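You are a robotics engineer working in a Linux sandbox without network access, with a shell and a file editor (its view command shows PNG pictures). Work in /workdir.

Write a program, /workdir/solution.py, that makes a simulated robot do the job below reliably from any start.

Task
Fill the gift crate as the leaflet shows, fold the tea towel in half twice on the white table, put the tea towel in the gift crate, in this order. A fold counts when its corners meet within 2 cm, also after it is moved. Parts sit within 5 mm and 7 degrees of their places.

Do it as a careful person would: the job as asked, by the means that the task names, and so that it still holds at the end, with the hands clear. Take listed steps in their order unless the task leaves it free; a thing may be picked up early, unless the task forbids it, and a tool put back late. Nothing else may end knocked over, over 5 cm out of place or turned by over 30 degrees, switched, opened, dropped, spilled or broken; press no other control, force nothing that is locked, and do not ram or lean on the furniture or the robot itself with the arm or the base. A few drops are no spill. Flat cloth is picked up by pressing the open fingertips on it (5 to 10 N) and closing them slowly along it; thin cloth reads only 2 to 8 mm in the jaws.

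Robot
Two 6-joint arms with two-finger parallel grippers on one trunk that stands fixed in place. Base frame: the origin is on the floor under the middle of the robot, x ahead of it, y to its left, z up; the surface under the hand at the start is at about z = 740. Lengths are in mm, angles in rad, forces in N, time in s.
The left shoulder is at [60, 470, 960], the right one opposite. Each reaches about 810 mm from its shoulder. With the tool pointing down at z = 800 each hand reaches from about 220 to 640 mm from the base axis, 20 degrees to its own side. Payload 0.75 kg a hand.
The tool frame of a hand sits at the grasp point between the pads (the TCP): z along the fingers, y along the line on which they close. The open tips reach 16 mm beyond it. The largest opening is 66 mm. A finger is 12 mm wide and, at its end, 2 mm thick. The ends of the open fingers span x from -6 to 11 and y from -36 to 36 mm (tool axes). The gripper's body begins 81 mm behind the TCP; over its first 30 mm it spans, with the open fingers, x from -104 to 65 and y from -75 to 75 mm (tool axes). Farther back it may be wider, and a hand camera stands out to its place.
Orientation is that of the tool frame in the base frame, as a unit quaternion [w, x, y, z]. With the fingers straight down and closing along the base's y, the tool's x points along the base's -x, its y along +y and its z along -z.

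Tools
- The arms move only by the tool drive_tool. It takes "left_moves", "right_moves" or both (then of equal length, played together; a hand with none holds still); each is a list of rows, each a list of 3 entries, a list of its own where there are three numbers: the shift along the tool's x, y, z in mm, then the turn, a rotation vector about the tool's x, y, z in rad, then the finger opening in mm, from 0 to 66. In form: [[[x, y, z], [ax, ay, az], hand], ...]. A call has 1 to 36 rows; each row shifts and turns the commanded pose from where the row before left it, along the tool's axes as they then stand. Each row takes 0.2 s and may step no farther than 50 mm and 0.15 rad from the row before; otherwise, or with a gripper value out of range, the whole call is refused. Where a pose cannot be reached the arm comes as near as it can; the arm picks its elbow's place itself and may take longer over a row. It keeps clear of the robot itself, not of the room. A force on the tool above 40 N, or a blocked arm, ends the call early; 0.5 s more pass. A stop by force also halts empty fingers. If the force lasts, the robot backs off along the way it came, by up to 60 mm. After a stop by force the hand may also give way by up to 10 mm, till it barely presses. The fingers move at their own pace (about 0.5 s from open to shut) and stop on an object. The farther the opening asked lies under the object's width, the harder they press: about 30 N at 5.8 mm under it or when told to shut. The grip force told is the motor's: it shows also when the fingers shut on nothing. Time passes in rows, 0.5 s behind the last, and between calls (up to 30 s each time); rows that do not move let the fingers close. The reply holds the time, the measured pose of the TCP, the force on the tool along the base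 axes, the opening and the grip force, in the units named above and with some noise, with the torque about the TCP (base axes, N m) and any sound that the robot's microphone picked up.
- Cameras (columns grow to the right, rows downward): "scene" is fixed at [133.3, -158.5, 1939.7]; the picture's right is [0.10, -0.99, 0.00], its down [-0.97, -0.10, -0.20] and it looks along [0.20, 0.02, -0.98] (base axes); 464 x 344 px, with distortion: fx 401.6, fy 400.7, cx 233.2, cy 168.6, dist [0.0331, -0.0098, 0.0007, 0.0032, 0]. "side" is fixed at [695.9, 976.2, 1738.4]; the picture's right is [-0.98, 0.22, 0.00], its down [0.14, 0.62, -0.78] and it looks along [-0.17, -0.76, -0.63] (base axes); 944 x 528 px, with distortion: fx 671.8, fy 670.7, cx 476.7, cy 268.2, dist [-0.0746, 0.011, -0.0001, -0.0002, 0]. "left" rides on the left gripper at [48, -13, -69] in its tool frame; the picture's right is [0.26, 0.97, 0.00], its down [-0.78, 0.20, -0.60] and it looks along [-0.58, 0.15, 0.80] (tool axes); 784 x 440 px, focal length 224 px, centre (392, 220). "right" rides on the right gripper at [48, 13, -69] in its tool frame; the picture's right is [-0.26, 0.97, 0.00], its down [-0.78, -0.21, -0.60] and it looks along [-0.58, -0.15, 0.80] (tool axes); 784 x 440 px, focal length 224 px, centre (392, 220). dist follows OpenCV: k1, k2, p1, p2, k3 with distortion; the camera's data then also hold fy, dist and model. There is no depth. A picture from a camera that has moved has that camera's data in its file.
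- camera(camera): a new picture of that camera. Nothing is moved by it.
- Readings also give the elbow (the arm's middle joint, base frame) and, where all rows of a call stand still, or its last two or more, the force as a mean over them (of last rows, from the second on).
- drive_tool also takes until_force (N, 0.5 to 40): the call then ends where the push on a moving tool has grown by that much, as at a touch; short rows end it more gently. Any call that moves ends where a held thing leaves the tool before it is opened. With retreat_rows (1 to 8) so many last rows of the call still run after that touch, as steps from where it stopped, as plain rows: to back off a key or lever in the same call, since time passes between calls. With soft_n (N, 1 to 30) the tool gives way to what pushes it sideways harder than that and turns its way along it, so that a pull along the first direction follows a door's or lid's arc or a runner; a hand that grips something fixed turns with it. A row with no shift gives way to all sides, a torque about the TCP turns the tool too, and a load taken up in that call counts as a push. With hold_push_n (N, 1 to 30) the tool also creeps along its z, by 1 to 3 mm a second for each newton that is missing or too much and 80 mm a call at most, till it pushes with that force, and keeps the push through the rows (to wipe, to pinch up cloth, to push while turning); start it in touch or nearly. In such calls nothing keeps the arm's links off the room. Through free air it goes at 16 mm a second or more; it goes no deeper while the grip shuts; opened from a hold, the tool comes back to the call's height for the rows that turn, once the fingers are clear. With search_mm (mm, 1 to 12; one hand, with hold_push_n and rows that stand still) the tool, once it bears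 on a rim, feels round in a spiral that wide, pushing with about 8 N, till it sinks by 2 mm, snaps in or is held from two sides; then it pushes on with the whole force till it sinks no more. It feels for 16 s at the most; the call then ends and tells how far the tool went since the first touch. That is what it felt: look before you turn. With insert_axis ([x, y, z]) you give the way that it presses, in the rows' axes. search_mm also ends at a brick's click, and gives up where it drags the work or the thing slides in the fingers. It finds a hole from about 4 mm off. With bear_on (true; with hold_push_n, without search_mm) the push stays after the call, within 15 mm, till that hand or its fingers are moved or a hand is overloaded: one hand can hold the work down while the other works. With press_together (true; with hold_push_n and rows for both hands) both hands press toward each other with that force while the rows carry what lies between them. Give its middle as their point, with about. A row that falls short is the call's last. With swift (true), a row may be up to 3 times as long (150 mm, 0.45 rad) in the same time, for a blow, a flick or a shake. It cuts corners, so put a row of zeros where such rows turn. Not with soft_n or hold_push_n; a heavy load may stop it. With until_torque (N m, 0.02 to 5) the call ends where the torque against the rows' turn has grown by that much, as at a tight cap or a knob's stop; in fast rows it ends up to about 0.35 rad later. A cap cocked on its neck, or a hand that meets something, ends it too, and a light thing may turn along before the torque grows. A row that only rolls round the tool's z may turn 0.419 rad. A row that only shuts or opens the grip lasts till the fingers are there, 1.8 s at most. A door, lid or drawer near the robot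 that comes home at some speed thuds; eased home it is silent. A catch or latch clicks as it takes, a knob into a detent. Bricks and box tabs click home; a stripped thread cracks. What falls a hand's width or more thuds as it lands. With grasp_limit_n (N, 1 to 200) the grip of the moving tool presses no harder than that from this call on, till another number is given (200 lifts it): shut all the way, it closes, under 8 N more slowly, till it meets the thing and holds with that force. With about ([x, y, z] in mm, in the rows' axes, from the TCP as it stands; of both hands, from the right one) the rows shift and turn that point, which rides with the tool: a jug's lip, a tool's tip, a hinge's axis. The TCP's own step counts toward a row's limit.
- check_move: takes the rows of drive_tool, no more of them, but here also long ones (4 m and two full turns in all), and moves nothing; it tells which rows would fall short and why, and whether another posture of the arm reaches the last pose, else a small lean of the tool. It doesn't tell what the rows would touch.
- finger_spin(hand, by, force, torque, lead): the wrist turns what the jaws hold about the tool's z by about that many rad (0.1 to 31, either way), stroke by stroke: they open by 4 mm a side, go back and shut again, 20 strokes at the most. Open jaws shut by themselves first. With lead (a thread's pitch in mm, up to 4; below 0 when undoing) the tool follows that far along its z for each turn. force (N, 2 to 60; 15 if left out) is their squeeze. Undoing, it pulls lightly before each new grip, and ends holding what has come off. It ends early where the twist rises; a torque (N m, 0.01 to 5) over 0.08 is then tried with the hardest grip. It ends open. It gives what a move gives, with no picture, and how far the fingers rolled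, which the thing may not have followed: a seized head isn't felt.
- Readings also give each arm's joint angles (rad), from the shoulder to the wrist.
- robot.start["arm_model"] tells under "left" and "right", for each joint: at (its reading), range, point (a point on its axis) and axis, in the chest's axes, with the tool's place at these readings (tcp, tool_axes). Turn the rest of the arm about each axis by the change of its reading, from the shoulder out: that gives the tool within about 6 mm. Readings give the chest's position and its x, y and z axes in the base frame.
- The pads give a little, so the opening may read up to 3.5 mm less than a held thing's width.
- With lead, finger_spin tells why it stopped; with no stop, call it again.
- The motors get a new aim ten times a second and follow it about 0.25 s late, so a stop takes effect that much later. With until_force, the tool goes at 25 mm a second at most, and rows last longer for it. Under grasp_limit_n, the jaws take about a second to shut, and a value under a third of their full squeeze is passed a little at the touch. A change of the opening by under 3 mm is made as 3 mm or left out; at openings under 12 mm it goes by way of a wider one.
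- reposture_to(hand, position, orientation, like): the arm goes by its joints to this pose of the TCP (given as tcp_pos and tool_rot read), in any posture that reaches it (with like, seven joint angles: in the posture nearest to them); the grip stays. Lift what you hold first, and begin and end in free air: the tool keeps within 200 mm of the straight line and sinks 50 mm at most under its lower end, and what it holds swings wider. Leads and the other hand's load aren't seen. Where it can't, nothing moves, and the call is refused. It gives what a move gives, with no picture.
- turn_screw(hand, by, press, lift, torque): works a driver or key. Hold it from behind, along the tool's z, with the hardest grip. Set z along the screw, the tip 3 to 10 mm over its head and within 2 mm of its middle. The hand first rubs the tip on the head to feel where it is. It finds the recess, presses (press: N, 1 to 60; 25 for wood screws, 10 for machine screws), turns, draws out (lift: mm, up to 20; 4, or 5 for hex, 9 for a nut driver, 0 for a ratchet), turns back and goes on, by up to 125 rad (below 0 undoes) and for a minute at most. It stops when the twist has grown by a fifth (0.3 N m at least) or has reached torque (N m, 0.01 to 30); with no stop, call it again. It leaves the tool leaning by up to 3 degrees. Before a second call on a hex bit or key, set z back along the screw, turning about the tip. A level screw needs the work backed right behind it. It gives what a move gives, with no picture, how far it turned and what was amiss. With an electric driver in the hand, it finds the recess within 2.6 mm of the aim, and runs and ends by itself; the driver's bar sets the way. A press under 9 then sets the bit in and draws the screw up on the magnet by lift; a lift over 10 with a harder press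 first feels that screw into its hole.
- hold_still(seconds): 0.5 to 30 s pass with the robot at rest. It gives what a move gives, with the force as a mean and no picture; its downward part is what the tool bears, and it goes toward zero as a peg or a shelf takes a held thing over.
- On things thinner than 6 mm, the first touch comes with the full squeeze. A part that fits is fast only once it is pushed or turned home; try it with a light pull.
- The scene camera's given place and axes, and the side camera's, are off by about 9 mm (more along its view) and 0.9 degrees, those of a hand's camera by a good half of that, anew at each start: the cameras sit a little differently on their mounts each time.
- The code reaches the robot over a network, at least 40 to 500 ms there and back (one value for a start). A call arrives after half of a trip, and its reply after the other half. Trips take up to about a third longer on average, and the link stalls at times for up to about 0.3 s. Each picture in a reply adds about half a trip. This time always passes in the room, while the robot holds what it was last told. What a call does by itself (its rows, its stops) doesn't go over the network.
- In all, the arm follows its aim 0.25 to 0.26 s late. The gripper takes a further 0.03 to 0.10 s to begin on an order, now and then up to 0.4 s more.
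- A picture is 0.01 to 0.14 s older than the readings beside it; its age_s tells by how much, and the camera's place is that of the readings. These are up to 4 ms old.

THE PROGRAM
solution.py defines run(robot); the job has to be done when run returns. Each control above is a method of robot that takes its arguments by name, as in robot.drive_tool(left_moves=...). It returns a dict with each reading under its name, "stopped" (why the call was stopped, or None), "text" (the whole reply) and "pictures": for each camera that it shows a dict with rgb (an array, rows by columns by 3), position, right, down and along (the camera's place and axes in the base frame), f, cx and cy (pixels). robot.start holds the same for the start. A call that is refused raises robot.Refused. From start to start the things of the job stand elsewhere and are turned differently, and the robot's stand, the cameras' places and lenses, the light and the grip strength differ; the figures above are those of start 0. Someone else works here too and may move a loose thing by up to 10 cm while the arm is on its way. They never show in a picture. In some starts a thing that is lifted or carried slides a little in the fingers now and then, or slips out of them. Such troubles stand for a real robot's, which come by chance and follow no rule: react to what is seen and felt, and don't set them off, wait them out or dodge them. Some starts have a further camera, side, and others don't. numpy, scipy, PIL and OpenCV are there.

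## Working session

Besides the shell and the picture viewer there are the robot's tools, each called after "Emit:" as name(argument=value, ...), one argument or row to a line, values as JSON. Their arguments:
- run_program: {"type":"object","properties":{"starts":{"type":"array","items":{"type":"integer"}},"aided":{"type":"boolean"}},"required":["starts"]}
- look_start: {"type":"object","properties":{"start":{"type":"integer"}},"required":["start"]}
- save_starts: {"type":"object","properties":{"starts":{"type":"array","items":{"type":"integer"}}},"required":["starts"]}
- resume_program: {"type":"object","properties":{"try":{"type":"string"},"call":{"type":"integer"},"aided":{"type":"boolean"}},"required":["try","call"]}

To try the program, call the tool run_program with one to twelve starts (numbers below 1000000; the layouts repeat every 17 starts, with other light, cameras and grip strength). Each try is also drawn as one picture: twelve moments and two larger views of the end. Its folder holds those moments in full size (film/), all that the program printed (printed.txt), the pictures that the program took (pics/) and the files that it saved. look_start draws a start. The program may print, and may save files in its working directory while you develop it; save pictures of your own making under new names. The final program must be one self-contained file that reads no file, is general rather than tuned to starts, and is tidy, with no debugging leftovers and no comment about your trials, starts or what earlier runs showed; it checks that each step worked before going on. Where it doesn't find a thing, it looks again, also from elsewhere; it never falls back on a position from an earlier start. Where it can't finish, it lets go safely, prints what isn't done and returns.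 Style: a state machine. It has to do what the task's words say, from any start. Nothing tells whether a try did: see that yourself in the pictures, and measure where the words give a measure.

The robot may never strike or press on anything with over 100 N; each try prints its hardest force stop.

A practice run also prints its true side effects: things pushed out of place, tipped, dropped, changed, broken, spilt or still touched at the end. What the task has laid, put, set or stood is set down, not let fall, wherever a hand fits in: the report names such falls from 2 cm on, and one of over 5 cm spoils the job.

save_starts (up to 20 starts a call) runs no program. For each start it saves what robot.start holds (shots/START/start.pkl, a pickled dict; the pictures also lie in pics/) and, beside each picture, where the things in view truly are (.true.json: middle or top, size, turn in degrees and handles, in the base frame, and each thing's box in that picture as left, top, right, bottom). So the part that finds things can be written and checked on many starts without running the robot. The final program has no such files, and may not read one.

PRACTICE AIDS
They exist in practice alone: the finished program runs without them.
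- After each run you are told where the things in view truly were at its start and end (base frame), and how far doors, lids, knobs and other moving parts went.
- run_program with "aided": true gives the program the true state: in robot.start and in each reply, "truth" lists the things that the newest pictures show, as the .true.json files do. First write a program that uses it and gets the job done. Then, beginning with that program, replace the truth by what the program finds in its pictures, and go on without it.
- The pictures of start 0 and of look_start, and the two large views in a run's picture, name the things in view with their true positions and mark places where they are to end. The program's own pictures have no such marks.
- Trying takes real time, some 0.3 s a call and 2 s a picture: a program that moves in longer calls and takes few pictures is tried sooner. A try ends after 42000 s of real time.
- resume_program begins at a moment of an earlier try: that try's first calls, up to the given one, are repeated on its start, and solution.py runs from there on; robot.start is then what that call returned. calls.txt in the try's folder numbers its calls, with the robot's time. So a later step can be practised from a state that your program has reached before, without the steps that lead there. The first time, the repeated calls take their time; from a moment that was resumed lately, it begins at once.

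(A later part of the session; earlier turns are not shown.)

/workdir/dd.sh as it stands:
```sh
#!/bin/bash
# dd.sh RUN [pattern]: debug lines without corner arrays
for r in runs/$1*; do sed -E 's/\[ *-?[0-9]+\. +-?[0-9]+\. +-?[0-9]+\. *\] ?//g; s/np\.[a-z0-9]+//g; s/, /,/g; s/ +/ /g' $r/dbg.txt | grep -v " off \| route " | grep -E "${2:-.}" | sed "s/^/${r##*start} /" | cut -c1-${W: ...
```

Emit:
run_program(
  starts=[400,401,402,403,404,405,406,407,410,411,414,415],
  aided=true,
)

```text
start 400: the program ran to its end; ended at 599 s after 437 calls; force stops 0; side effects: none; picture: runs/063_start400/film.png
truly, at the start (base frame, mm): gift crate middle [429.0, -357.0, 760.0], turned 98.0 degrees; crate divider middle [433.0, 318.0, 767.0], turned 156.0 degrees; rhubarb sauce jar middle [498.0, -66.0, 768.0], turned 117.0 degrees; chia jam jar middle [475.0, 9.0, 768.0], turned 92.0 degrees; maple syrup jar middle [684.0, -236.0, 768.0], turned -93.0 degrees; chutney jar middle [348.0, -92.0, 768.0], turned 125.0 degrees; jam spoon middle [580.0, 388.0, 804.0], turned -90.0 degrees; syrup dipper middle [580.0, 332.0, 800.0], turned -90.0 degrees; tea towel middle [370.0, 48.0, 760.0], its own corners [[502.0, 65.0, 741.0], [397.0, 92.0, 741.0], [247.0, -15.0, 741.0], [314.0, 88.0, 755.0]], 20% lying open; white table top [530.0, 0.0, 740.0], turned 90.0 degrees; gift crate top [459.0, -352.0, 746.0], turned -82.0 degrees; slotted block middle [433.0, 318.0, 749.0], turned -114.0 degrees; gift crate leaflet middle [724.0, 132.0, 873.0], turned -92.0 degrees
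truly, at the end (base frame, mm): gift crate middle [427.0, -356.0, 760.0], turned 98.0 degrees; crate divider middle [360.0, -367.0, 767.0], turned -82.0 degrees; rhubarb sauce jar middle [341.0, -435.0, 774.0], turned -86.0 degrees; chia jam jar middle [333.0, -383.0, 774.0], turned -78.0 degrees; maple syrup jar middle [321.0, -330.0, 774.0], turned -130.0 degrees; chutney jar middle [316.0, -276.0, 774.0], turned 42.0 degrees; jam spoon middle [358.0, -477.0, 798.0], turned 97.0 degrees; syrup dipper middle [328.0, -480.0, 795.0], turned -143.0 degrees; tea towel middle [383.0, 23.0, 764.0], its own corners [[310.0, -27.0, 742.0], [331.0, -47.0, 741.0], [495.0, 120.0, 741.0], [364.0, -54.0, 741.0]], 21% lying open; white table top [530.0, 0.0, 740.0], turned 90.0 degrees; gift crate top [457.0, -352.0, 746.0], turned -82.0 degrees
truly, parts that move: door lever turns from 0 (shut) to 40 (open) degrees: -0 at the start, -0 to -0 on the way, -0 at the end
began 22:07:03
Stopped, because in step TAKE_EDGE a corner is not to be seen. Not done: the towel is not folded and in the crate.
ended 22:32:30 real 1526 cpu 35 sim 598.7

start 401: the program ran to its end; ended at 1372 s after 873 calls; force stops 0; side effects: none; picture: runs/063_start401/film.png
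truly, at the start (base frame, mm): gift crate middle [416.0, -375.0, 760.0], turned 85.0 degrees; crate divider middle [442.0, 295.0, 767.0], turned -146.0 degrees; rhubarb sauce jar middle [467.0, -155.0, 768.0], turned -81.0 degrees; chia jam jar middle [671.0, -229.0, 768.0], turned 155.0 degrees; maple syrup jar middle [675.0, -331.0, 768.0], turned 62.0 degrees; chutney jar middle [493.0, -22.0, 768.0], turned -121.0 degrees; jam spoon middle [612.0, 395.0, 804.0], turned -112.0 degrees; syrup dipper middle [591.0, 343.0, 800.0], turned -112.0 degrees; tea towel middle [434.0, 98.0, 760.0], its own corners [[554.0, 112.0, 741.0], [461.0, 144.0, 741.0], [309.0, 22.0, 741.0], [399.0, 148.0, 776.0]], 20% lying open; white table top [530.0, 0.0, 740.0], turned 90.0 degrees; gift crate top [446.0, -378.0, 746.0], turned -95.0 degrees; slotted block middle [442.0, 295.0, 749.0], turned -56.0 degrees; gift crate leaflet middle [731.0, 70.0, 873.0], turned -86.0 degrees
truly, at the end (base frame, mm): gift crate middle [418.0, -367.0, 760.0], turned 85.0 degrees; crate divider middle [349.0, -360.0, 767.0], turned -95.0 degrees; rhubarb sauce jar middle [313.0, -426.0, 774.0], turned -146.0 degrees; chia jam jar middle [316.0, -371.0, 774.0], turned 120.0 degrees; maple syrup jar middle [322.0, -316.0, 774.0], turned 12.0 degrees; chutney jar middle [327.0, -262.0, 774.0], turned 158.0 degrees; jam spoon middle [323.0, -465.0, 798.0], turned -96.0 degrees; syrup dipper middle [291.0, -464.0, 795.0], turned -17.0 degrees; tea towel middle [437.0, -363.0, 751.0], its own corners [[509.0, -263.0, 747.0], [505.0, -273.0, 765.0], [506.0, -258.0, 752.0], [514.0, -268.0, 747.0]], 25% lying open; white table top [530.0, 0.0, 740.0], turned 90.0 degrees; gift crate top [448.0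, -370.0, 746.0], turned -95.0 degrees
truly, parts that move: door lever turns from 0 (shut) to 40 (open) degrees: -0 at the start, -0 to -0 on the way, -0 at the end
began 22:07:24
The crate is filled, and the folded towel lies in it.
Not done: the towel's corners were not seen to meet.
ended 23:14:53 real 4049 cpu 55 sim 1372.3

start 402: the program ran to its end; ended at 1440 s after 989 calls; force stops 0; side effects: none; picture: runs/063_start402/film.png
truly, at the start (base frame, mm): gift crate middle [416.0, -197.0, 760.0], turned 88.0 degrees; crate divider middle [433.0, 356.0, 767.0], turned 173.0 degrees; rhubarb sauce jar middle [614.0, -245.0, 768.0], turned -117.0 degrees; chia jam jar middle [710.0, -309.0, 768.0], turned 8.0 degrees; maple syrup jar middle [606.0, -352.0, 768.0], turned -138.0 degrees; chutney jar middle [626.0, 107.0, 768.0], turned -39.0 degrees; jam spoon middle [628.0, 311.0, 804.0], turned -89.0 degrees; syrup dipper middle [629.0, 255.0, 800.0], turned -89.0 degrees; tea towel middle [423.0, 128.0, 759.0], its own corners [[544.0, 137.0, 741.0], [464.0, 177.0, 741.0], [285.0, 76.0, 743.0], [392.0, 123.0, 767.0]], 19% lying open; white table top [580.0, 0.0, 740.0], turned 90.0 degrees; gift crate top [446.0, -198.0, 746.0], turned -92.0 degrees; slotted block middle [433.0, 356.0, 749.0], turned -97.0 degrees; spoon holder middle [628.0, 283.0, 760.0], turned -89.0 degrees
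truly, at the end (base frame, mm): gift crate middle [417.0, -369.0, 760.0], turned 88.0 degrees; crate divider middle [349.0, -365.0, 767.0], turned -92.0 degrees; rhubarb sauce jar middle [317.0, -433.0, 774.0], turned 15.0 degrees; chia jam jar middle [319.0, -377.0, 774.0], turned 66.0 degrees; maple syrup jar middle [320.0, -324.0, 774.0], turned -20.0 degrees; chutney jar middle [320.0, -269.0, 774.0], turned 5.0 degrees; jam spoon middle [326.0, -474.0, 798.0], turned -93.0 degrees; syrup dipper middle [297.0, -473.0, 795.0], turned 27.0 degrees; tea towel middle [443.0, -376.0, 752.0], its own corners [[505.0, -272.0, 759.0], [506.0, -274.0, 748.0], [510.0, -275.0, 748.0], [509.0, -273.0, 759.0]], 26% lying open; white table top [580.0, 0.0, 740.0], turned 90.0 degrees; gift crate top [447.0, -371.0, 746.0], turned -92.0 degrees; slotted block middle [433.0, 356.0, 749.0], turned -97.0 degrees
truly, parts that move: door lever turns from 0 (shut) to 40 (open) degrees: -0 at the start, -0 to -0 on the way, -0 at the end; light switch rocker turns from -7 (shut) to 7 (open) degrees: 7 at the start, 7 to 7 on the way, 7 at the end
began 22:07:04
The crate is filled, and the folded towel lies in it.
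ended 23:16:31 real 4167 cpu 68 sim 1440.0

start 403: the program ran to its end; ended at 1265 s after 847 calls; force stops 0; side effects: none; picture: runs/063_start403/film.png
truly, at the start (base frame, mm): gift crate middle [420.0, -261.0, 760.0], turned 86.0 degrees; crate divider middle [370.0, 301.0, 767.0], turned 155.0 degrees; rhubarb sauce jar middle [669.0, -303.0, 768.0], turned -103.0 degrees; chia jam jar middle [493.0, -14.0, 768.0], turned 96.0 degrees; maple syrup jar middle [608.0, -375.0, 768.0], turned -175.0 degrees; chutney jar middle [667.0, -202.0, 768.0], turned -43.0 degrees; jam spoon middle [547.0, 313.0, 804.0], turned -110.0 degrees; syrup dipper middle [528.0, 260.0, 800.0], turned -110.0 degrees; tea towel middle [434.0, 88.0, 760.0], its own corners [[555.0, 75.0, 741.0], [473.0, 128.0, 741.0], [287.0, 64.0, 741.0], [419.0, 140.0, 773.0]], 19% lying open; white table top [530.0, 0.0, 740.0], turned 90.0 degrees; gift crate top [450.0, -263.0, 746.0], turned -94.0 degrees; slotted block middle [370.0, 301.0, 749.0], turned -115.0 degrees; spoon holder middle [538.0, 286.0, 760.0], turned -110.0 degrees; gift crate leaflet middle [707.0, 86.0, 873.0], turned -92.0 degrees
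truly, at the end (base frame, mm): gift crate middle [421.0, -379.0, 760.0], turned 86.0 degrees; crate divider middle [353.0, -375.0, 767.0], turned -94.0 degrees; rhubarb sauce jar middle [318.0, -440.0, 774.0], turned 43.0 degrees; chia jam jar middle [322.0, -386.0, 774.0], turned 20.0 degrees; maple syrup jar middle [323.0, -333.0, 774.0], turned -43.0 degrees; chutney jar middle [328.0, -276.0, 774.0], turned -91.0 degrees; jam spoon middle [327.0, -484.0, 798.0], turned 85.0 degrees; syrup dipper middle [297.0, -478.0, 795.0], turned -17.0 degrees; tea towel middle [438.0, -390.0, 754.0], its own corners [[506.0, -287.0, 754.0], [520.0, -293.0, 747.0], [512.0, -289.0, 751.0], [426.0, -319.0, 754.0]], 24% lying open; white table top [530.0, 0.0, 740.0], turned 90.0 degrees; gift crate top [451.0, -381.0, 746.0], turned -94.0 degrees
truly, parts that move: door lever turns from 0 (shut) to 40 (open) degrees: -0 at the start, -0 to -0 on the way, -0 at the end; light switch rocker turns from -7 (shut) to 7 (open) degrees: 7 at the start, 7 to 7 on the way, 7 at the end
began 22:07:04
The crate is filled, and the folded towel lies in it.
ended 23:10:00 real 3776 cpu 54 sim 1264.7

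start 404: the program ran to its end; ended at 897 s after 616 calls; force stops 0; side effects: none; picture: runs/063_start404/film.png
truly, at the start (base frame, mm): gift crate middle [393.0, -295.0, 760.0], turned -89.0 degrees; crate divider middle [424.0, 367.0, 767.0], turned -159.0 degrees; rhubarb sauce jar middle [538.0, -62.0, 768.0], turned 179.0 degrees; chia jam jar middle [479.0, 17.0, 768.0], turned 3.0 degrees; maple syrup jar middle [713.0, -369.0, 768.0], turned 68.0 degrees; chutney jar middle [739.0, -213.0, 768.0], turned 16.0 degrees; jam spoon middle [600.0, 311.0, 804.0], turned -106.0 degrees; syrup dipper middle [585.0, 257.0, 800.0], turned -106.0 degrees; tea towel middle [423.0, 82.0, 760.0], its own corners [[538.0, 86.0, 741.0], [462.0, 132.0, 741.0], [279.0, 41.0, 741.0], [401.0, 100.0, 778.0]], 19% lying open; white table top [530.0, 0.0, 740.0], turned 90.0 degrees; gift crate top [363.0, -295.0, 746.0], turned 91.0 degrees; slotted block middle [424.0, 367.0, 749.0], turned -69.0 degrees; spoon holder middle [593.0, 284.0, 760.0], turned -106.0 degrees; gift crate leaflet middle [739.0, 75.0, 873.0], turned -90.0 degrees
truly, at the end (base frame, mm): gift crate middle [394.0, -292.0, 760.0], turned -89.0 degrees; crate divider middle [461.0, -292.0, 767.0], turned -89.0 degrees; rhubarb sauce jar middle [490.0, -224.0, 774.0], turned 134.0 degrees; chia jam jar middle [493.0, -278.0, 774.0], turned -2.0 degrees; maple syrup jar middle [494.0, -335.0, 774.0], turned -156.0 degrees; chutney jar middle [494.0, -388.0, 774.0], turned 134.0 degrees; jam spoon middle [479.0, -183.0, 798.0], turned -89.0 degrees; syrup dipper middle [506.0, -184.0, 795.0], turned 29.0 degrees; tea towel middle [352.0, 37.0, 758.0], its own corners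 [[306.0, 17.0, 750.0], [414.0, -1.0, 759.0], [394.0, -8.0, 741.0], [374.0, 118.0, 741.0]], 23% lying open; white table top [530.0, 0.0, 740.0], turned 90.0 degrees; gift crate top [363.0, -293.0, 746.0], turned 91.0 degrees; slotted block middle [424.0, 367.0, 749.0], turned -69.0 degrees
truly, parts that move: door lever turns from 0 (shut) to 40 (open) degrees: -0 at the start, -0 to -0 on the way, -0 at the end; light switch rocker turns from -7 (shut) to 7 (open) degrees: 7 at the start, 7 to 7 on the way, 7 at the end
began 22:07:04
Stopped, because in step TAKE_DIAGONAL it has left the fingers. Not done: the towel is not folded and in the crate.
ended 22:45:19 real 2295 cpu 42 sim 896.9

start 405: the program ran to its end; ended at 1722 s after 1109 calls; force stops 0; side effects: none; picture: runs/063_start405/film.png
truly, at the start (base frame, mm): gift crate middle [438.0, -345.0, 760.0], turned -91.0 degrees; crate divider middle [473.0, 301.0, 767.0], turned -146.0 degrees; rhubarb sauce jar middle [656.0, -224.0, 768.0], turned -133.0 degrees; chia jam jar middle [421.0, -142.0, 768.0], turned -42.0 degrees; maple syrup jar middle [650.0, -388.0, 768.0], turned 104.0 degrees; chutney jar middle [541.0, -85.0, 768.0], turned -63.0 degrees; jam spoon middle [626.0, 259.0, 804.0], turned -87.0 degrees; syrup dipper middle [629.0, 203.0, 800.0], turned -87.0 degrees; tea towel middle [447.0, 62.0, 762.0], its own corners [[550.0, 89.0, 741.0], [457.0, 101.0, 741.0], [351.0, -19.0, 741.0], [388.0, 101.0, 753.0]], 18% lying open; white table top [580.0, -50.0, 740.0], turned 90.0 degrees; gift crate top [408.0, -344.0, 746.0], turned 89.0 degrees; slotted block middle [473.0, 301.0, 749.0], turned -56.0 degrees; spoon holder middle [627.0, 231.0,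 760.0], turned -87.0 degrees; gift crate leaflet middle [786.0, 64.0, 873.0], turned -93.0 degrees
truly, at the end (base frame, mm): gift crate middle [439.0, -344.0, 760.0], turned -91.0 degrees; crate divider middle [506.0, -345.0, 767.0], turned 89.0 degrees; rhubarb sauce jar middle [536.0, -280.0, 774.0], turned -150.0 degrees; chia jam jar middle [539.0, -332.0, 774.0], turned -12.0 degrees; maple syrup jar middle [537.0, -389.0, 774.0], turned 59.0 degrees; chutney jar middle [536.0, -443.0, 774.0], turned -64.0 degrees; jam spoon middle [527.0, -238.0, 798.0], turned -91.0 degrees; syrup dipper middle [557.0, -238.0, 794.0], turned 80.0 degrees; tea towel middle [402.0, -349.0, 752.0], its own corners [[466.0, -244.0, 756.0], [464.0, -245.0, 747.0], [462.0, -245.0, 750.0], [470.0, -276.0, 755.0]], 24% lying open; white table top [580.0, -50.0, 740.0], turned 90.0 degrees; gift crate top [408.0, -343.0, 746.0], turned 89.0 degrees
truly, parts that move: door lever turns from 0 (shut) to 40 (open) degrees: -0 at the start, -0 to -0 on the way, -0 at the end; light switch rocker turns from -7 (shut) to 7 (open) degrees: 7 at the start, 7 to 7 on the way, 7 at the end
began 22:07:00
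The crate is filled, and the folded towel lies in it.
ended 23:39:01 real 5521 cpu 68 sim 1722.2

start 406: the program ran to its end; ended at 1308 s after 854 calls; force stops 0; side effects: none; picture: runs/063_start406/film.png
truly, at the start (base frame, mm): gift crate middle [460.0, -175.0, 760.0], turned 10.0 degrees; crate divider middle [419.0, 278.0, 767.0], turned -169.0 degrees; rhubarb sauce jar middle [474.0, -396.0, 768.0], turned 84.0 degrees; chia jam jar middle [583.0, 73.0, 768.0], turned 22.0 degrees; maple syrup jar middle [675.0, -241.0, 768.0], turned 95.0 degrees; chutney jar middle [740.0, -330.0, 768.0], turned 178.0 degrees; jam spoon middle [625.0, 389.0, 804.0], turned -74.0 degrees; syrup dipper middle [640.0, 335.0, 800.0], turned -74.0 degrees; tea towel middle [382.0, 110.0, 760.0], its own corners [[491.0, 130.0, 741.0], [413.0, 170.0, 741.0], [249.0, 55.0, 743.0], [339.0, 148.0, 767.0]], 20% lying open; white table top [530.0, 0.0, 740.0], turned 90.0 degrees; gift crate top [465.0, -205.0, 746.0], turned -170.0 degrees
truly, at the end (base frame, mm): gift crate middle [459.0, -389.0, 760.0], turned 9.0 degrees; crate divider middle [449.0, -322.0, 767.0], turned 9.0 degrees; rhubarb sauce jar middle [376.0, -302.0, 774.0], turned 167.0 degrees; chia jam jar middle [430.0, -292.0, 774.0], turned 18.0 degrees; maple syrup jar middle [484.0, -285.0, 774.0], turned -165.0 degrees; chutney jar middle [537.0, -277.0, 774.0], turned 143.0 degrees; jam spoon middle [337.0, -323.0, 798.0], turned -171.0 degrees; syrup dipper middle [334.0, -293.0, 794.0], turned 157.0 degrees; tea towel middle [332.0, -71.0, 763.0], its own corners [[326.0, -28.0, 772.0], [378.0, -105.0, 752.0], [368.0, -96.0, 742.0], [330.0, 10.0, 741.0]], 18%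 lying open; white table top [530.0, 0.0, 740.0], turned 90.0 degrees; gift crate top [464.0, -419.0, 746.0], turned -171.0 degrees
truly, parts that move: door lever turns from 0 (shut) to 40 (open) degrees: -0 at the start, -0 to -0 on the way, -0 at the end
began 22:07:27
Stopped, because in step TAKE_DIAGONAL the fingers do not catch it. Not done: the towel is not folded and in the crate.
ended 23:16:00 real 4113 cpu 57 sim 1307.8

start 407: the program ran to its end; ended at 1186 s after 849 calls; force stops 0; side effects: none; picture: runs/063_start407/film.png
truly, at the start (base frame, mm): gift crate middle [399.0, -280.0, 760.0], turned -91.0 degrees; crate divider middle [413.0, 239.0, 767.0], turned 169.0 degrees; rhubarb sauce jar middle [678.0, -324.0, 768.0], turned -147.0 degrees; chia jam jar middle [488.0, -91.0, 768.0], turned -76.0 degrees; maple syrup jar middle [634.0, -453.0, 768.0], turned 78.0 degrees; chutney jar middle [558.0, 30.0, 768.0], turned -152.0 degrees; jam spoon middle [596.0, 303.0, 804.0], turned -107.0 degrees; syrup dipper middle [580.0, 249.0, 800.0], turned -107.0 degrees; tea towel middle [389.0, 57.0, 763.0], its own corners [[494.0, 74.0, 741.0], [394.0, 99.0, 741.0], [276.0, -8.0, 741.0], [339.0, 91.0, 774.0]], 17% lying open; white table top [530.0, -50.0, 740.0], turned 90.0 degrees; gift crate top [368.0, -280.0, 746.0], turned 89.0 degrees
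truly, at the end (base frame, mm): gift crate middle [395.0, -387.0, 760.0], turned -91.0 degrees; crate divider middle [462.0, -389.0, 767.0], turned 89.0 degrees; rhubarb sauce jar middle [493.0, -319.0, 774.0], turned -176.0 degrees; chia jam jar middle [494.0, -375.0, 774.0], turned -77.0 degrees; maple syrup jar middle [494.0, -431.0, 774.0], turned 32.0 degrees; chutney jar middle [492.0, -485.0, 774.0], turned 176.0 degrees; jam spoon middle [483.0, -278.0, 798.0], turned -91.0 degrees; syrup dipper middle [513.0, -280.0, 794.0], turned 29.0 degrees; tea towel middle [361.0, -391.0, 753.0], its own corners [[424.0, -291.0, 758.0], [424.0, -295.0, 756.0], [432.0, -313.0, 749.0], [419.0, -292.0, 753.0]], 24% lying open; white table top [530.0, -50.0, 740.0], turned 90.0 degrees; gift crate top [364.0, -386.0, 746.0], turned 89.0 degrees
truly, parts that move: door lever turns from 0 (shut) to 40 (open) degrees: -0 at the start, -0 to -0 on the way, -0 at the end; light switch rocker turns from -7 (shut) to 7 (open) degrees: 7 at the start, 7 to 7 on the way, 7 at the end
began 22:07:29
The crate is filled, and the folded towel lies in it.
ended 23:12:08 real 3879 cpu 56 sim 1185.6

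start 410: the program ran to its end; ended at 818 s after 590 calls; force stops 0; side effects: none; picture: runs/063_start410/film.png
truly, at the start (base frame, mm): gift crate middle [435.0, -332.0, 760.0], turned -92.0 degrees; crate divider middle [410.0, 299.0, 767.0], turned 166.0 degrees; rhubarb sauce jar middle [612.0, -161.0, 768.0], turned -90.0 degrees; chia jam jar middle [381.0, -137.0, 768.0], turned 86.0 degrees; maple syrup jar middle [727.0, -328.0, 768.0], turned -139.0 degrees; chutney jar middle [628.0, -305.0, 768.0], turned 34.0 degrees; jam spoon middle [595.0, 250.0, 804.0], turned -78.0 degrees; syrup dipper middle [607.0, 195.0, 800.0], turned -78.0 degrees; tea towel middle [454.0, 45.0, 759.0], its own corners [[575.0, 42.0, 741.0], [488.0, 91.0, 741.0], [310.0, -2.0, 742.0], [419.0, 27.0, 758.0]], 20% lying open; white table top [580.0, -50.0, 740.0], turned 90.0 degrees; gift crate top [405.0, -331.0, 746.0], turned 88.0 degrees; slotted block middle [410.0, 299.0, 749.0], turned -104.0 degrees; spoon holder middle [601.0, 222.0, 760.0], turned -78.0 degrees
truly, at the end (base frame, mm): gift crate middle [435.0, -333.0, 760.0], turned -92.0 degrees; crate divider middle [503.0, -334.0, 767.0], turned 88.0 degrees; rhubarb sauce jar middle [535.0, -269.0, 774.0], turned -120.0 degrees; chia jam jar middle [535.0, -323.0, 774.0], turned 118.0 degrees; maple syrup jar middle [531.0, -378.0, 774.0], turned -96.0 degrees; chutney jar middle [531.0, -432.0, 774.0], turned -27.0 degrees; jam spoon middle [525.0, -228.0, 798.0], turned -92.0 degrees; syrup dipper middle [554.0, -229.0, 794.0], turned 77.0 degrees; tea towel middle [412.0, -34.0, 762.0], its own corners [[301.0, -22.0, 741.0], [394.0, -9.0, 758.0], [484.0, -31.0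, 741.0], [532.0, -40.0, 741.0]], 19% lying open; white table top [580.0, -50.0, 740.0], turned 90.0 degrees; gift crate top [404.0, -332.0, 746.0], turned 88.0 degrees
began 22:07:28
Stopped, because in step TAKE_DIAGONAL the hands cannot get there. Not done: the towel is not folded and in the crate.
ended 22:43:05 real 2138 cpu 41 sim 817.9

start 411: the program ran to its end; ended at 1369 s after 902 calls; force stops 0; side effects: none; picture: runs/063_start411/film.png
truly, at the start (base frame, mm): gift crate middle [483.0, -356.0, 760.0], turned -179.0 degrees; crate divider middle [405.0, 380.0, 767.0], turned -158.0 degrees; rhubarb sauce jar middle [506.0, -117.0, 768.0], turned 51.0 degrees; chia jam jar middle [358.0, -37.0, 768.0], turned -4.0 degrees; maple syrup jar middle [689.0, -253.0, 768.0], turned -65.0 degrees; chutney jar middle [554.0, 70.0, 768.0], turned 144.0 degrees; jam spoon middle [692.0, 427.0, 804.0], turned -64.0 degrees; syrup dipper middle [717.0, 376.0, 800.0], turned -64.0 degrees; tea towel middle [418.0, 170.0, 759.0], its own corners [[531.0, 177.0, 741.0], [452.0, 222.0, 741.0], [290.0, 107.0, 741.0], [380.0, 194.0, 776.0]], 19% lying open; white table top [580.0, 50.0, 740.0], turned 90.0 degrees; gift crate top [482.0, -325.0, 746.0], turned 1.0 degrees; slotted block middle [405.0, 380.0, 749.0], turned -68.0 degrees
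truly, at the end (base frame, mm): gift crate middle [485.0, -358.0, 760.0], turned -179.0 degrees; crate divider middle [487.0, -426.0, 767.0], turned 1.0 degrees; rhubarb sauce jar middle [553.0, -456.0, 774.0], turned 96.0 degrees; chia jam jar middle [501.0, -456.0, 774.0], turned -109.0 degrees; maple syrup jar middle [444.0, -459.0, 774.0], turned -20.0 degrees; chutney jar middle [390.0, -457.0, 774.0], turned 175.0 degrees; jam spoon middle [596.0, -443.0, 798.0], turned -179.0 degrees; syrup dipper middle [594.0, -473.0, 795.0], turned -136.0 degrees; tea towel middle [490.0, -334.0, 753.0], its own corners [[384.0, -270.0, 755.0], [381.0, -263.0, 752.0], [380.0, -271.0, 752.0], [535.0, -367.0, 760.0]], 25% lying open; white table top [580.0, 50.0, 740.0], turned 90.0 degrees; gift crate top [485.0, -327.0, 746.0], turned 1.0 degrees; slotted block middle [405.0, 380.0, 749.0], turned -68.0 degrees
truly, parts that move: door lever turns from 0 (shut) to 40 (open) degrees: -0 at the start, -0 to -0 on the way, -0 at the end; light switch rocker turns from -7 (shut) to 7 (open) degrees: 7 at the start, 7 to 7 on the way, 7 at the end
began 22:07:02
The crate is filled, and the folded towel lies in it.
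ended 23:14:00 real 4018 cpu 55 sim 1368.8

start 414: the program ran to its end; ended at 2012 s after 1358 calls; force stops 0; side effects: none; picture: runs/063_start414/film.png
truly, at the start (base frame, mm): gift crate middle [618.0, -385.0, 760.0], turned -56.0 degrees; crate divider middle [406.0, 348.0, 767.0], turned 161.0 degrees; rhubarb sauce jar middle [390.0, -142.0, 768.0], turned -9.0 degrees; chia jam jar middle [606.0, 75.0, 768.0], turned -43.0 degrees; maple syrup jar middle [626.0, -142.0, 768.0], turned -131.0 degrees; chutney jar middle [513.0, -124.0, 768.0], turned 68.0 degrees; jam spoon middle [646.0, 442.0, 804.0], turned -105.0 degrees; syrup dipper middle [632.0, 388.0, 800.0], turned -105.0 degrees; tea towel middle [456.0, 157.0, 759.0], its own corners [[571.0, 124.0, 741.0], [517.0, 190.0, 741.0], [313.0, 144.0, 741.0], [440.0, 207.0, 782.0]], 19% lying open; white table top [580.0, 50.0, 740.0], turned 90.0 degrees; gift crate top [592.0, -402.0, 746.0], turned 124.0 degrees; slotted block middle [406.0, 348.0, 749.0], turned -109.0 degrees
truly, at the end (base frame, mm): gift crate middle [619.0, -386.0, 760.0], turned -56.0 degrees; crate divider middle [675.0, -347.0, 767.0], turned 124.0 degrees; rhubarb sauce jar middle [660.0, -276.0, 774.0], turned 39.0 degrees; chia jam jar middle [690.0, -320.0, 774.0], turned -156.0 degrees; maple syrup jar middle [721.0, -364.0, 774.0], turned 144.0 degrees; chutney jar middle [752.0, -410.0, 774.0], turned 57.0 degrees; jam spoon middle [630.0, -248.0, 798.0], turned 124.0 degrees; syrup dipper middle [653.0, -234.0, 795.0], turned -177.0 degrees; tea towel middle [603.0, -413.0, 754.0], its own corners [[625.0, -290.0, 752.0], [605.0, -290.0, 752.0], [613.0, -291.0, 753.0],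 [585.0, -367.0, 760.0]], 25% lying open; white table top [580.0, 50.0, 740.0], turned 90.0 degrees; gift crate top [594.0, -403.0, 746.0], turned 124.0 degrees; slotted block middle [406.0, 348.0, 749.0], turned -109.0 degrees
truly, parts that move: light switch rocker turns from -7 (shut) to 7 (open) degrees: 7 at the start, 7 to 7 on the way, 7 at the end; door lever turns from 0 (shut) to 40 (open) degrees: -0 at the start, -0 to -0 on the way, -0 at the end
began 22:07:27
The crate is filled, and the folded towel lies in it.
ended 23:20:31 real 4384 cpu 132 sim 2012.0

start 415: the program ran to its end; ended at 1072 s after 622 calls; force stops 0; side effects: none; picture: runs/063_start415/film.png
truly, at the start (base frame, mm): gift crate middle [444.0, -220.0, 760.0], turned -6.0 degrees; crate divider middle [461.0, 216.0, 767.0], turned -171.0 degrees; rhubarb sauce jar middle [719.0, -279.0, 768.0], turned 163.0 degrees; chia jam jar middle [432.0, -439.0, 768.0], turned 117.0 degrees; maple syrup jar middle [667.0, -420.0, 768.0], turned 120.0 degrees; chutney jar middle [631.0, -338.0, 768.0], turned -93.0 degrees; jam spoon middle [619.0, 352.0, 804.0], turned -76.0 degrees; syrup dipper middle [633.0, 298.0, 800.0], turned -76.0 degrees; tea towel middle [434.0, 32.0, 760.0], its own corners [[557.0, 34.0, 741.0], [475.0, 75.0, 741.0], [309.0, -28.0, 741.0], [418.0, 63.0, 786.0]], 19% lying open; white table top [580.0, -50.0, 740.0], turned 90.0 degrees; gift crate top [440.0, -250.0, 746.0], turned 174.0 degrees; slotted block middle [461.0, 216.0, 749.0], turned -81.0 degrees
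truly, at the end (base frame, mm): gift crate middle [443.0, -435.0, 760.0], turned -6.0 degrees; crate divider middle [451.0, -366.0, 767.0], turned -6.0 degrees; rhubarb sauce jar middle [385.0, -330.0, 774.0], turned -128.0 degrees; chia jam jar middle [441.0, -333.0, 774.0], turned 171.0 degrees; maple syrup jar middle [493.0, -341.0, 774.0], turned 176.0 degrees; chutney jar middle [549.0, -345.0, 774.0], turned -69.0 degrees; jam spoon middle [345.0, -337.0, 798.0], turned 174.0 degrees; syrup dipper middle [348.0, -309.0, 794.0], turned 143.0 degrees; tea towel middle [442.0, -474.0, 756.0], its own corners [[360.0, -403.0, 748.0], [363.0, -402.0, 752.0], [346.0, -406.0, 750.0], [363.0, -401.0, 747.0]], 22% lying open; white table top [580.0, -50.0, 740.0], turned 90.0 degrees; gift crate top [440.0, -465.0, 746.0], turned 174.0 degrees
truly, parts that move: door lever turns from 0 (shut) to 40 (open) degrees: -0 at the start, -0 to -0 on the way, -0 at the end
began 22:07:23
The crate is filled, and the folded towel lies in it.
ended 22:53:01 real 2738 cpu 43 sim 1071.5
```

```bash
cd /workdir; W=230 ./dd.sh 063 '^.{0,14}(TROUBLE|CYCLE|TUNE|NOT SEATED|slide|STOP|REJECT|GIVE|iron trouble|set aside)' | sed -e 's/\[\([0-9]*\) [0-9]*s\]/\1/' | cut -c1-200
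```

```text
400 281 CYCLE 1
400 281 TUNE 
400 355 STOP left hand out of reach,approached as far as the arm can: row 2 (row 2: the arm would meet the other arm; short by 30.0 mm and 0.0 rad)
400 356 TROUBLE TAKE_EDGE it is out of reach [('take_edge',2738),('find_corner',2615),('view_corner',2608)]
400 364 CYCLE 2
400 364 TUNE 
400 428 TROUBLE TAKE_EDGE a corner is not to be seen [('take_edge',2738),('find_corner',2615),('view_corner',2612)]
400 431 GIVE UP in step TAKE_EDGE a corner is not to be seen
401 292 CYCLE 1
401 292 TUNE 
401 301 STOP stopped in row 2 (left hand): the held thing left the tool; the commanded pose is now the measured one
401 550 TROUBLE CHECK_STOWED again [('check_stowed',3126),('again',3339)]
401 554 CYCLE 2
401 554 TUNE 
401 635 STOP stopped in row 3 (left hand): the held thing left the tool; the commanded pose is now the measured one
401 813 REJECT
401 844 REJECT
402 78 slide [ 0. -180.07 0. ] 87.53 [420.0,-193.0,760.0]
402 88 slide [ 1.9 -2.68 0. ] 87.51 [417.0,-369.0,760.0]
402 153 NOT SEATED
402 219 set aside 
402 349 CYCLE 1
402 349 TUNE 
402 416 STOP stopped in row 2 (right hand): the held thing left the tool; the commanded pose is now the measured one
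402 552 STOP stopped in row 18 (right hand): the held thing left the tool; the commanded pose is now the measured one
402 576 TROUBLE CHECK_STOWED again [('check_stowed',3126),('again',3339)]
402 580 CYCLE 2
402 580 TUNE 
402 589 STOP stopped in row 2 (right hand): the held thing left the tool; the commanded pose is now the measured one
402 669 STOP stopped in row 3 (left hand): the held thing left the tool; the commanded pose is now the measured one
402 692 STOP stopped in row 2 (right hand): the held thing left the tool; the commanded pose is now the measured one
402 714 STOP stopped in row 2 (left hand): the held thing left the tool; the commanded pose is now the measured one
402 736 STOP stopped in row 2 (left hand): the held thing left the tool; the commanded pose is now the measured one
402 781 STOP stopped in row 3 (left hand): the held thing left the tool; the commanded pose is now the measured one
402 805 STOP stopped in row 2 (left hand): the held thing left the tool; the commanded pose is now the measured one
403 75 slide [ 0. -119.04 0. ] 85.73 [424.0,-259.0,760.0]
403 84 slide [2.56 2.14 0. ] 85.71 [421.0,-380.0,760.0]
403 307 CYCLE 1
403 307 TUNE 
403 316 STOP stopped in row 2 (left hand): the held thing left the tool; the commanded pose is now the measured one
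403 543 TROUBLE CHECK_STOWED again [('check_stowed',3126),('again',3339)]
403 547 CYCLE 2
403 547 TUNE 
403 556 STOP stopped in row 2 (right hand): the held thing left the tool; the commanded pose is now the measured one
403 709 STOP stopped in row 3 (right hand): the held thing left the tool; the commanded pose is now the measured one
404 160 TROUBLE PICK it is not where it was [('pick',1832),('take',1818),('close_in',1797)]
404 333 CYCLE 1
404 333 TUNE 
404 557 TROUBLE CHECK_STOWED again [('check_stowed',3126),('again',3339)]
404 561 CYCLE 2
404 561 TUNE 
404 585 STOP stopped in row 2 (left hand): the held thing left the tool; the commanded pose is now the measured one
404 608 STOP stopped in row 1 (right hand): the held thing left the tool; the commanded pose is now the measured one
404 608 TROUBLE TAKE_DIAGONAL it has left the fingers [('take_diagonal',2688),('stretch',2510),('play',2360)]
404 611 GIVE UP in step TAKE_DIAGONAL it has left the fingers
405 291 CYCLE 1
405 291 TUNE 
405 564 STOP stopped in row 3 (right hand): the held thing left the tool; the commanded pose is now the measured one
405 678 TROUBLE CHECK_STOWED again [('check_stowed',3126),('again',3339)]
405 682 CYCLE 2
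405 682 TUNE 
405 691 STOP stopped in row 2 (right hand): the held thing left the tool; the commanded pose is now the measured one
405 708 STOP stopped in row 2 (right hand): the held thing left the tool; the commanded pose is now the measured one
406 109 slide [ 0. -213.96 0. ] 10.14 [462.0,-175.0,760.0]
406 121 slide [-0.71 0.1 0. ] 9.82 [459.0,-389.0,760.0]
406 138 set aside 
406 331 CYCLE 1
406 331 TUNE 
406 339 STOP stopped in row 2 (left hand): the held thing left the tool; the commanded pose is now the measured one
406 488 STOP stopped in row 2 (left hand): the held thing left the tool; the commanded pose is now the measured one
406 681 REJECT
406 681 TROUBLE CHECK_STOWED again [('check_stowed',3126),('again',3339)]
406 685 CYCLE 2
406 685 TUNE 
406 694 STOP stopped in row 2 (right hand): the held thing left the tool; the commanded pose is now the measured one
406 846 TROUBLE TAKE_DIAGONAL the fingers do not catch it [('take_diagonal',2686)]
406 849 GIVE UP in step TAKE_DIAGONAL the fingers do not catch it
407 74 slide [ 0. -106.46 0. ] -90.81 [398.0,-280.0,760.0]
407 83 slide [ 1.55 -0.4 0. ] -90.81 [395.0,-387.0,760.0]
407 288 CYCLE 1
407 288 TUNE 
407 297 STOP stopped in row 2 (left hand): the held thing left the tool; the commanded pose is now the measured one
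407 387 TROUBLE TAKE_EDGE the hands cannot get there [('take_edge',2740),('pinch',2407),('aim',2385)]
407 394 CYCLE 2
407 394 TUNE 
407 403 STOP stopped in row 2 (right hand): the held thing left the tool; the commanded pose is now the measured one
407 549 STOP stopped in row 3 (left hand): the held thing left the tool; the commanded pose is now the measured one
407 573 STOP stopped in row 2 (left hand): the held thing left the tool; the commanded pose is now the measured one
407 610 STOP stopped in row 2 (right hand): the held thing left the tool; the commanded pose is now the measured one
407 688 STOP stopped in row 2 (left hand): the held thing left the tool; the commanded pose is now the measured one
410 83 STOP stopped in row 4 (right hand): the held thing left the tool; the commanded pose is now the measured one
410 83 TROUBLE PICK stopped in row 4 (right hand): the held thing left the tool; the commanded pose is now the measured one [('pick',1832),('take',1821),('move',847)]
410 87 STOP stopped in row 1 (right hand): the held thing left the tool; the commanded pose is now the measured one
410 87 TROUBLE RESCUE_PART stopped in row 1 (right hand): the held thing left the tool; the commanded pose is now the measured one [('rescue_part',1751),('get_clear',1742),('squeeze',1432)]
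410 316 CYCLE 1
410 316 TUNE 
410 325 STOP stopped in row 2 (left hand): the held thing left the tool; the commanded pose is now the measured one
410 432 STOP stopped in row 3 (right hand): the held thing left the tool; the commanded pose is now the measured one
410 543 TROUBLE CHECK_STOWED again [('check_stowed',3126),('again',3339)]
410 547 CYCLE 2
410 547 TUNE 
410 556 STOP stopped in row 2 (right hand): the held thing left the tool; the commanded pose is now the measured one
410 582 TROUBLE TAKE_DIAGONAL the hands cannot get there [('take_diagonal',2681),('catch',2536),('facing',2519)]
410 585 GIVE UP in step TAKE_DIAGONAL the hands cannot get there
411 343 CYCLE 1
411 343 TUNE 
411 351 STOP stopped in row 2 (left hand): the held thing left the tool; the commanded pose is now the measured one
411 551 REJECT
411 570 STOP stopped in row 4 (right hand): the held thing left the tool; the commanded pose is now the measured one
411 593 TROUBLE CHECK_STOWED again [('check_stowed',3126),('again',3339)]
411 597 CYCLE 2
411 597 TUNE 
414 167 set aside 
414 178 TROUBLE PICK it is not where it was [('pick',1832),('take',1818),('close_in',1800)]
414 376 CYCLE 1
414 376 TUNE 
414 385 STOP stopped in row 2 (left hand): the held thing left the tool; the commanded pose is now the measured one
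414 533 STOP stopped in row 3 (right hand): the held thing left the tool; the commanded pose is now the measured one
414 619 TROUBLE CHECK_STOWED again [('check_stowed',3126),('again',3339)]
414 623 CYCLE 2
414 623 TUNE 
414 632 STOP stopped in row 2 (right hand): the held thing left the tool; the commanded pose is now the measured one
414 650 STOP stopped in row 2 (right hand): the held thing left the tool; the commanded pose is now the measured one
414 856 REJECT
414 867 REJECT
414 904 NOT SEATED
414 904 TROUBLE PICK no hand can take it [('pick',1831)]
414 969 TROUBLE PICK the fingers missed it [('pick',1832),('take',1818),('close_in',1809)]
414 1026 TROUBLE PICK no hand can take it [('pick',1831)]
414 1079 TROUBLE PICK it is not where it was [('pick',1832),('take',1818),('close_in',1797)]
414 1138 TROUBLE PICK it is not where it was [('pick',1832),('take',1818),('close_in',1797)]
414 1202 TROUBLE PICK it is not where it was [('pick',1832),('take',1818),('close_in',1797)]
414 1269 TROUBLE PICK no hand can take it [('pick',1831)]
414 1330 TROUBLE PICK no hand can take it [('pick',1831)]
414 1333 GIVE UP in step PICK no hand can take it
415 130 slide -6.4 [449.0,-217.0,760.0]
415 142 slide [2.11 3.6 0. ] -6.34 [443.0,-435.0,760.0]
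415 303 CYCLE 1
415 303 TUNE 
415 312 STOP stopped in row 2 (left hand): the held thing left the tool; the commanded pose is now the measured one
415 351 TROUBLE TAKE_DIAGONAL the fingers do not catch it [('take_diagonal',2686)]
415 358 CYCLE 2
415 358 TUNE 
```

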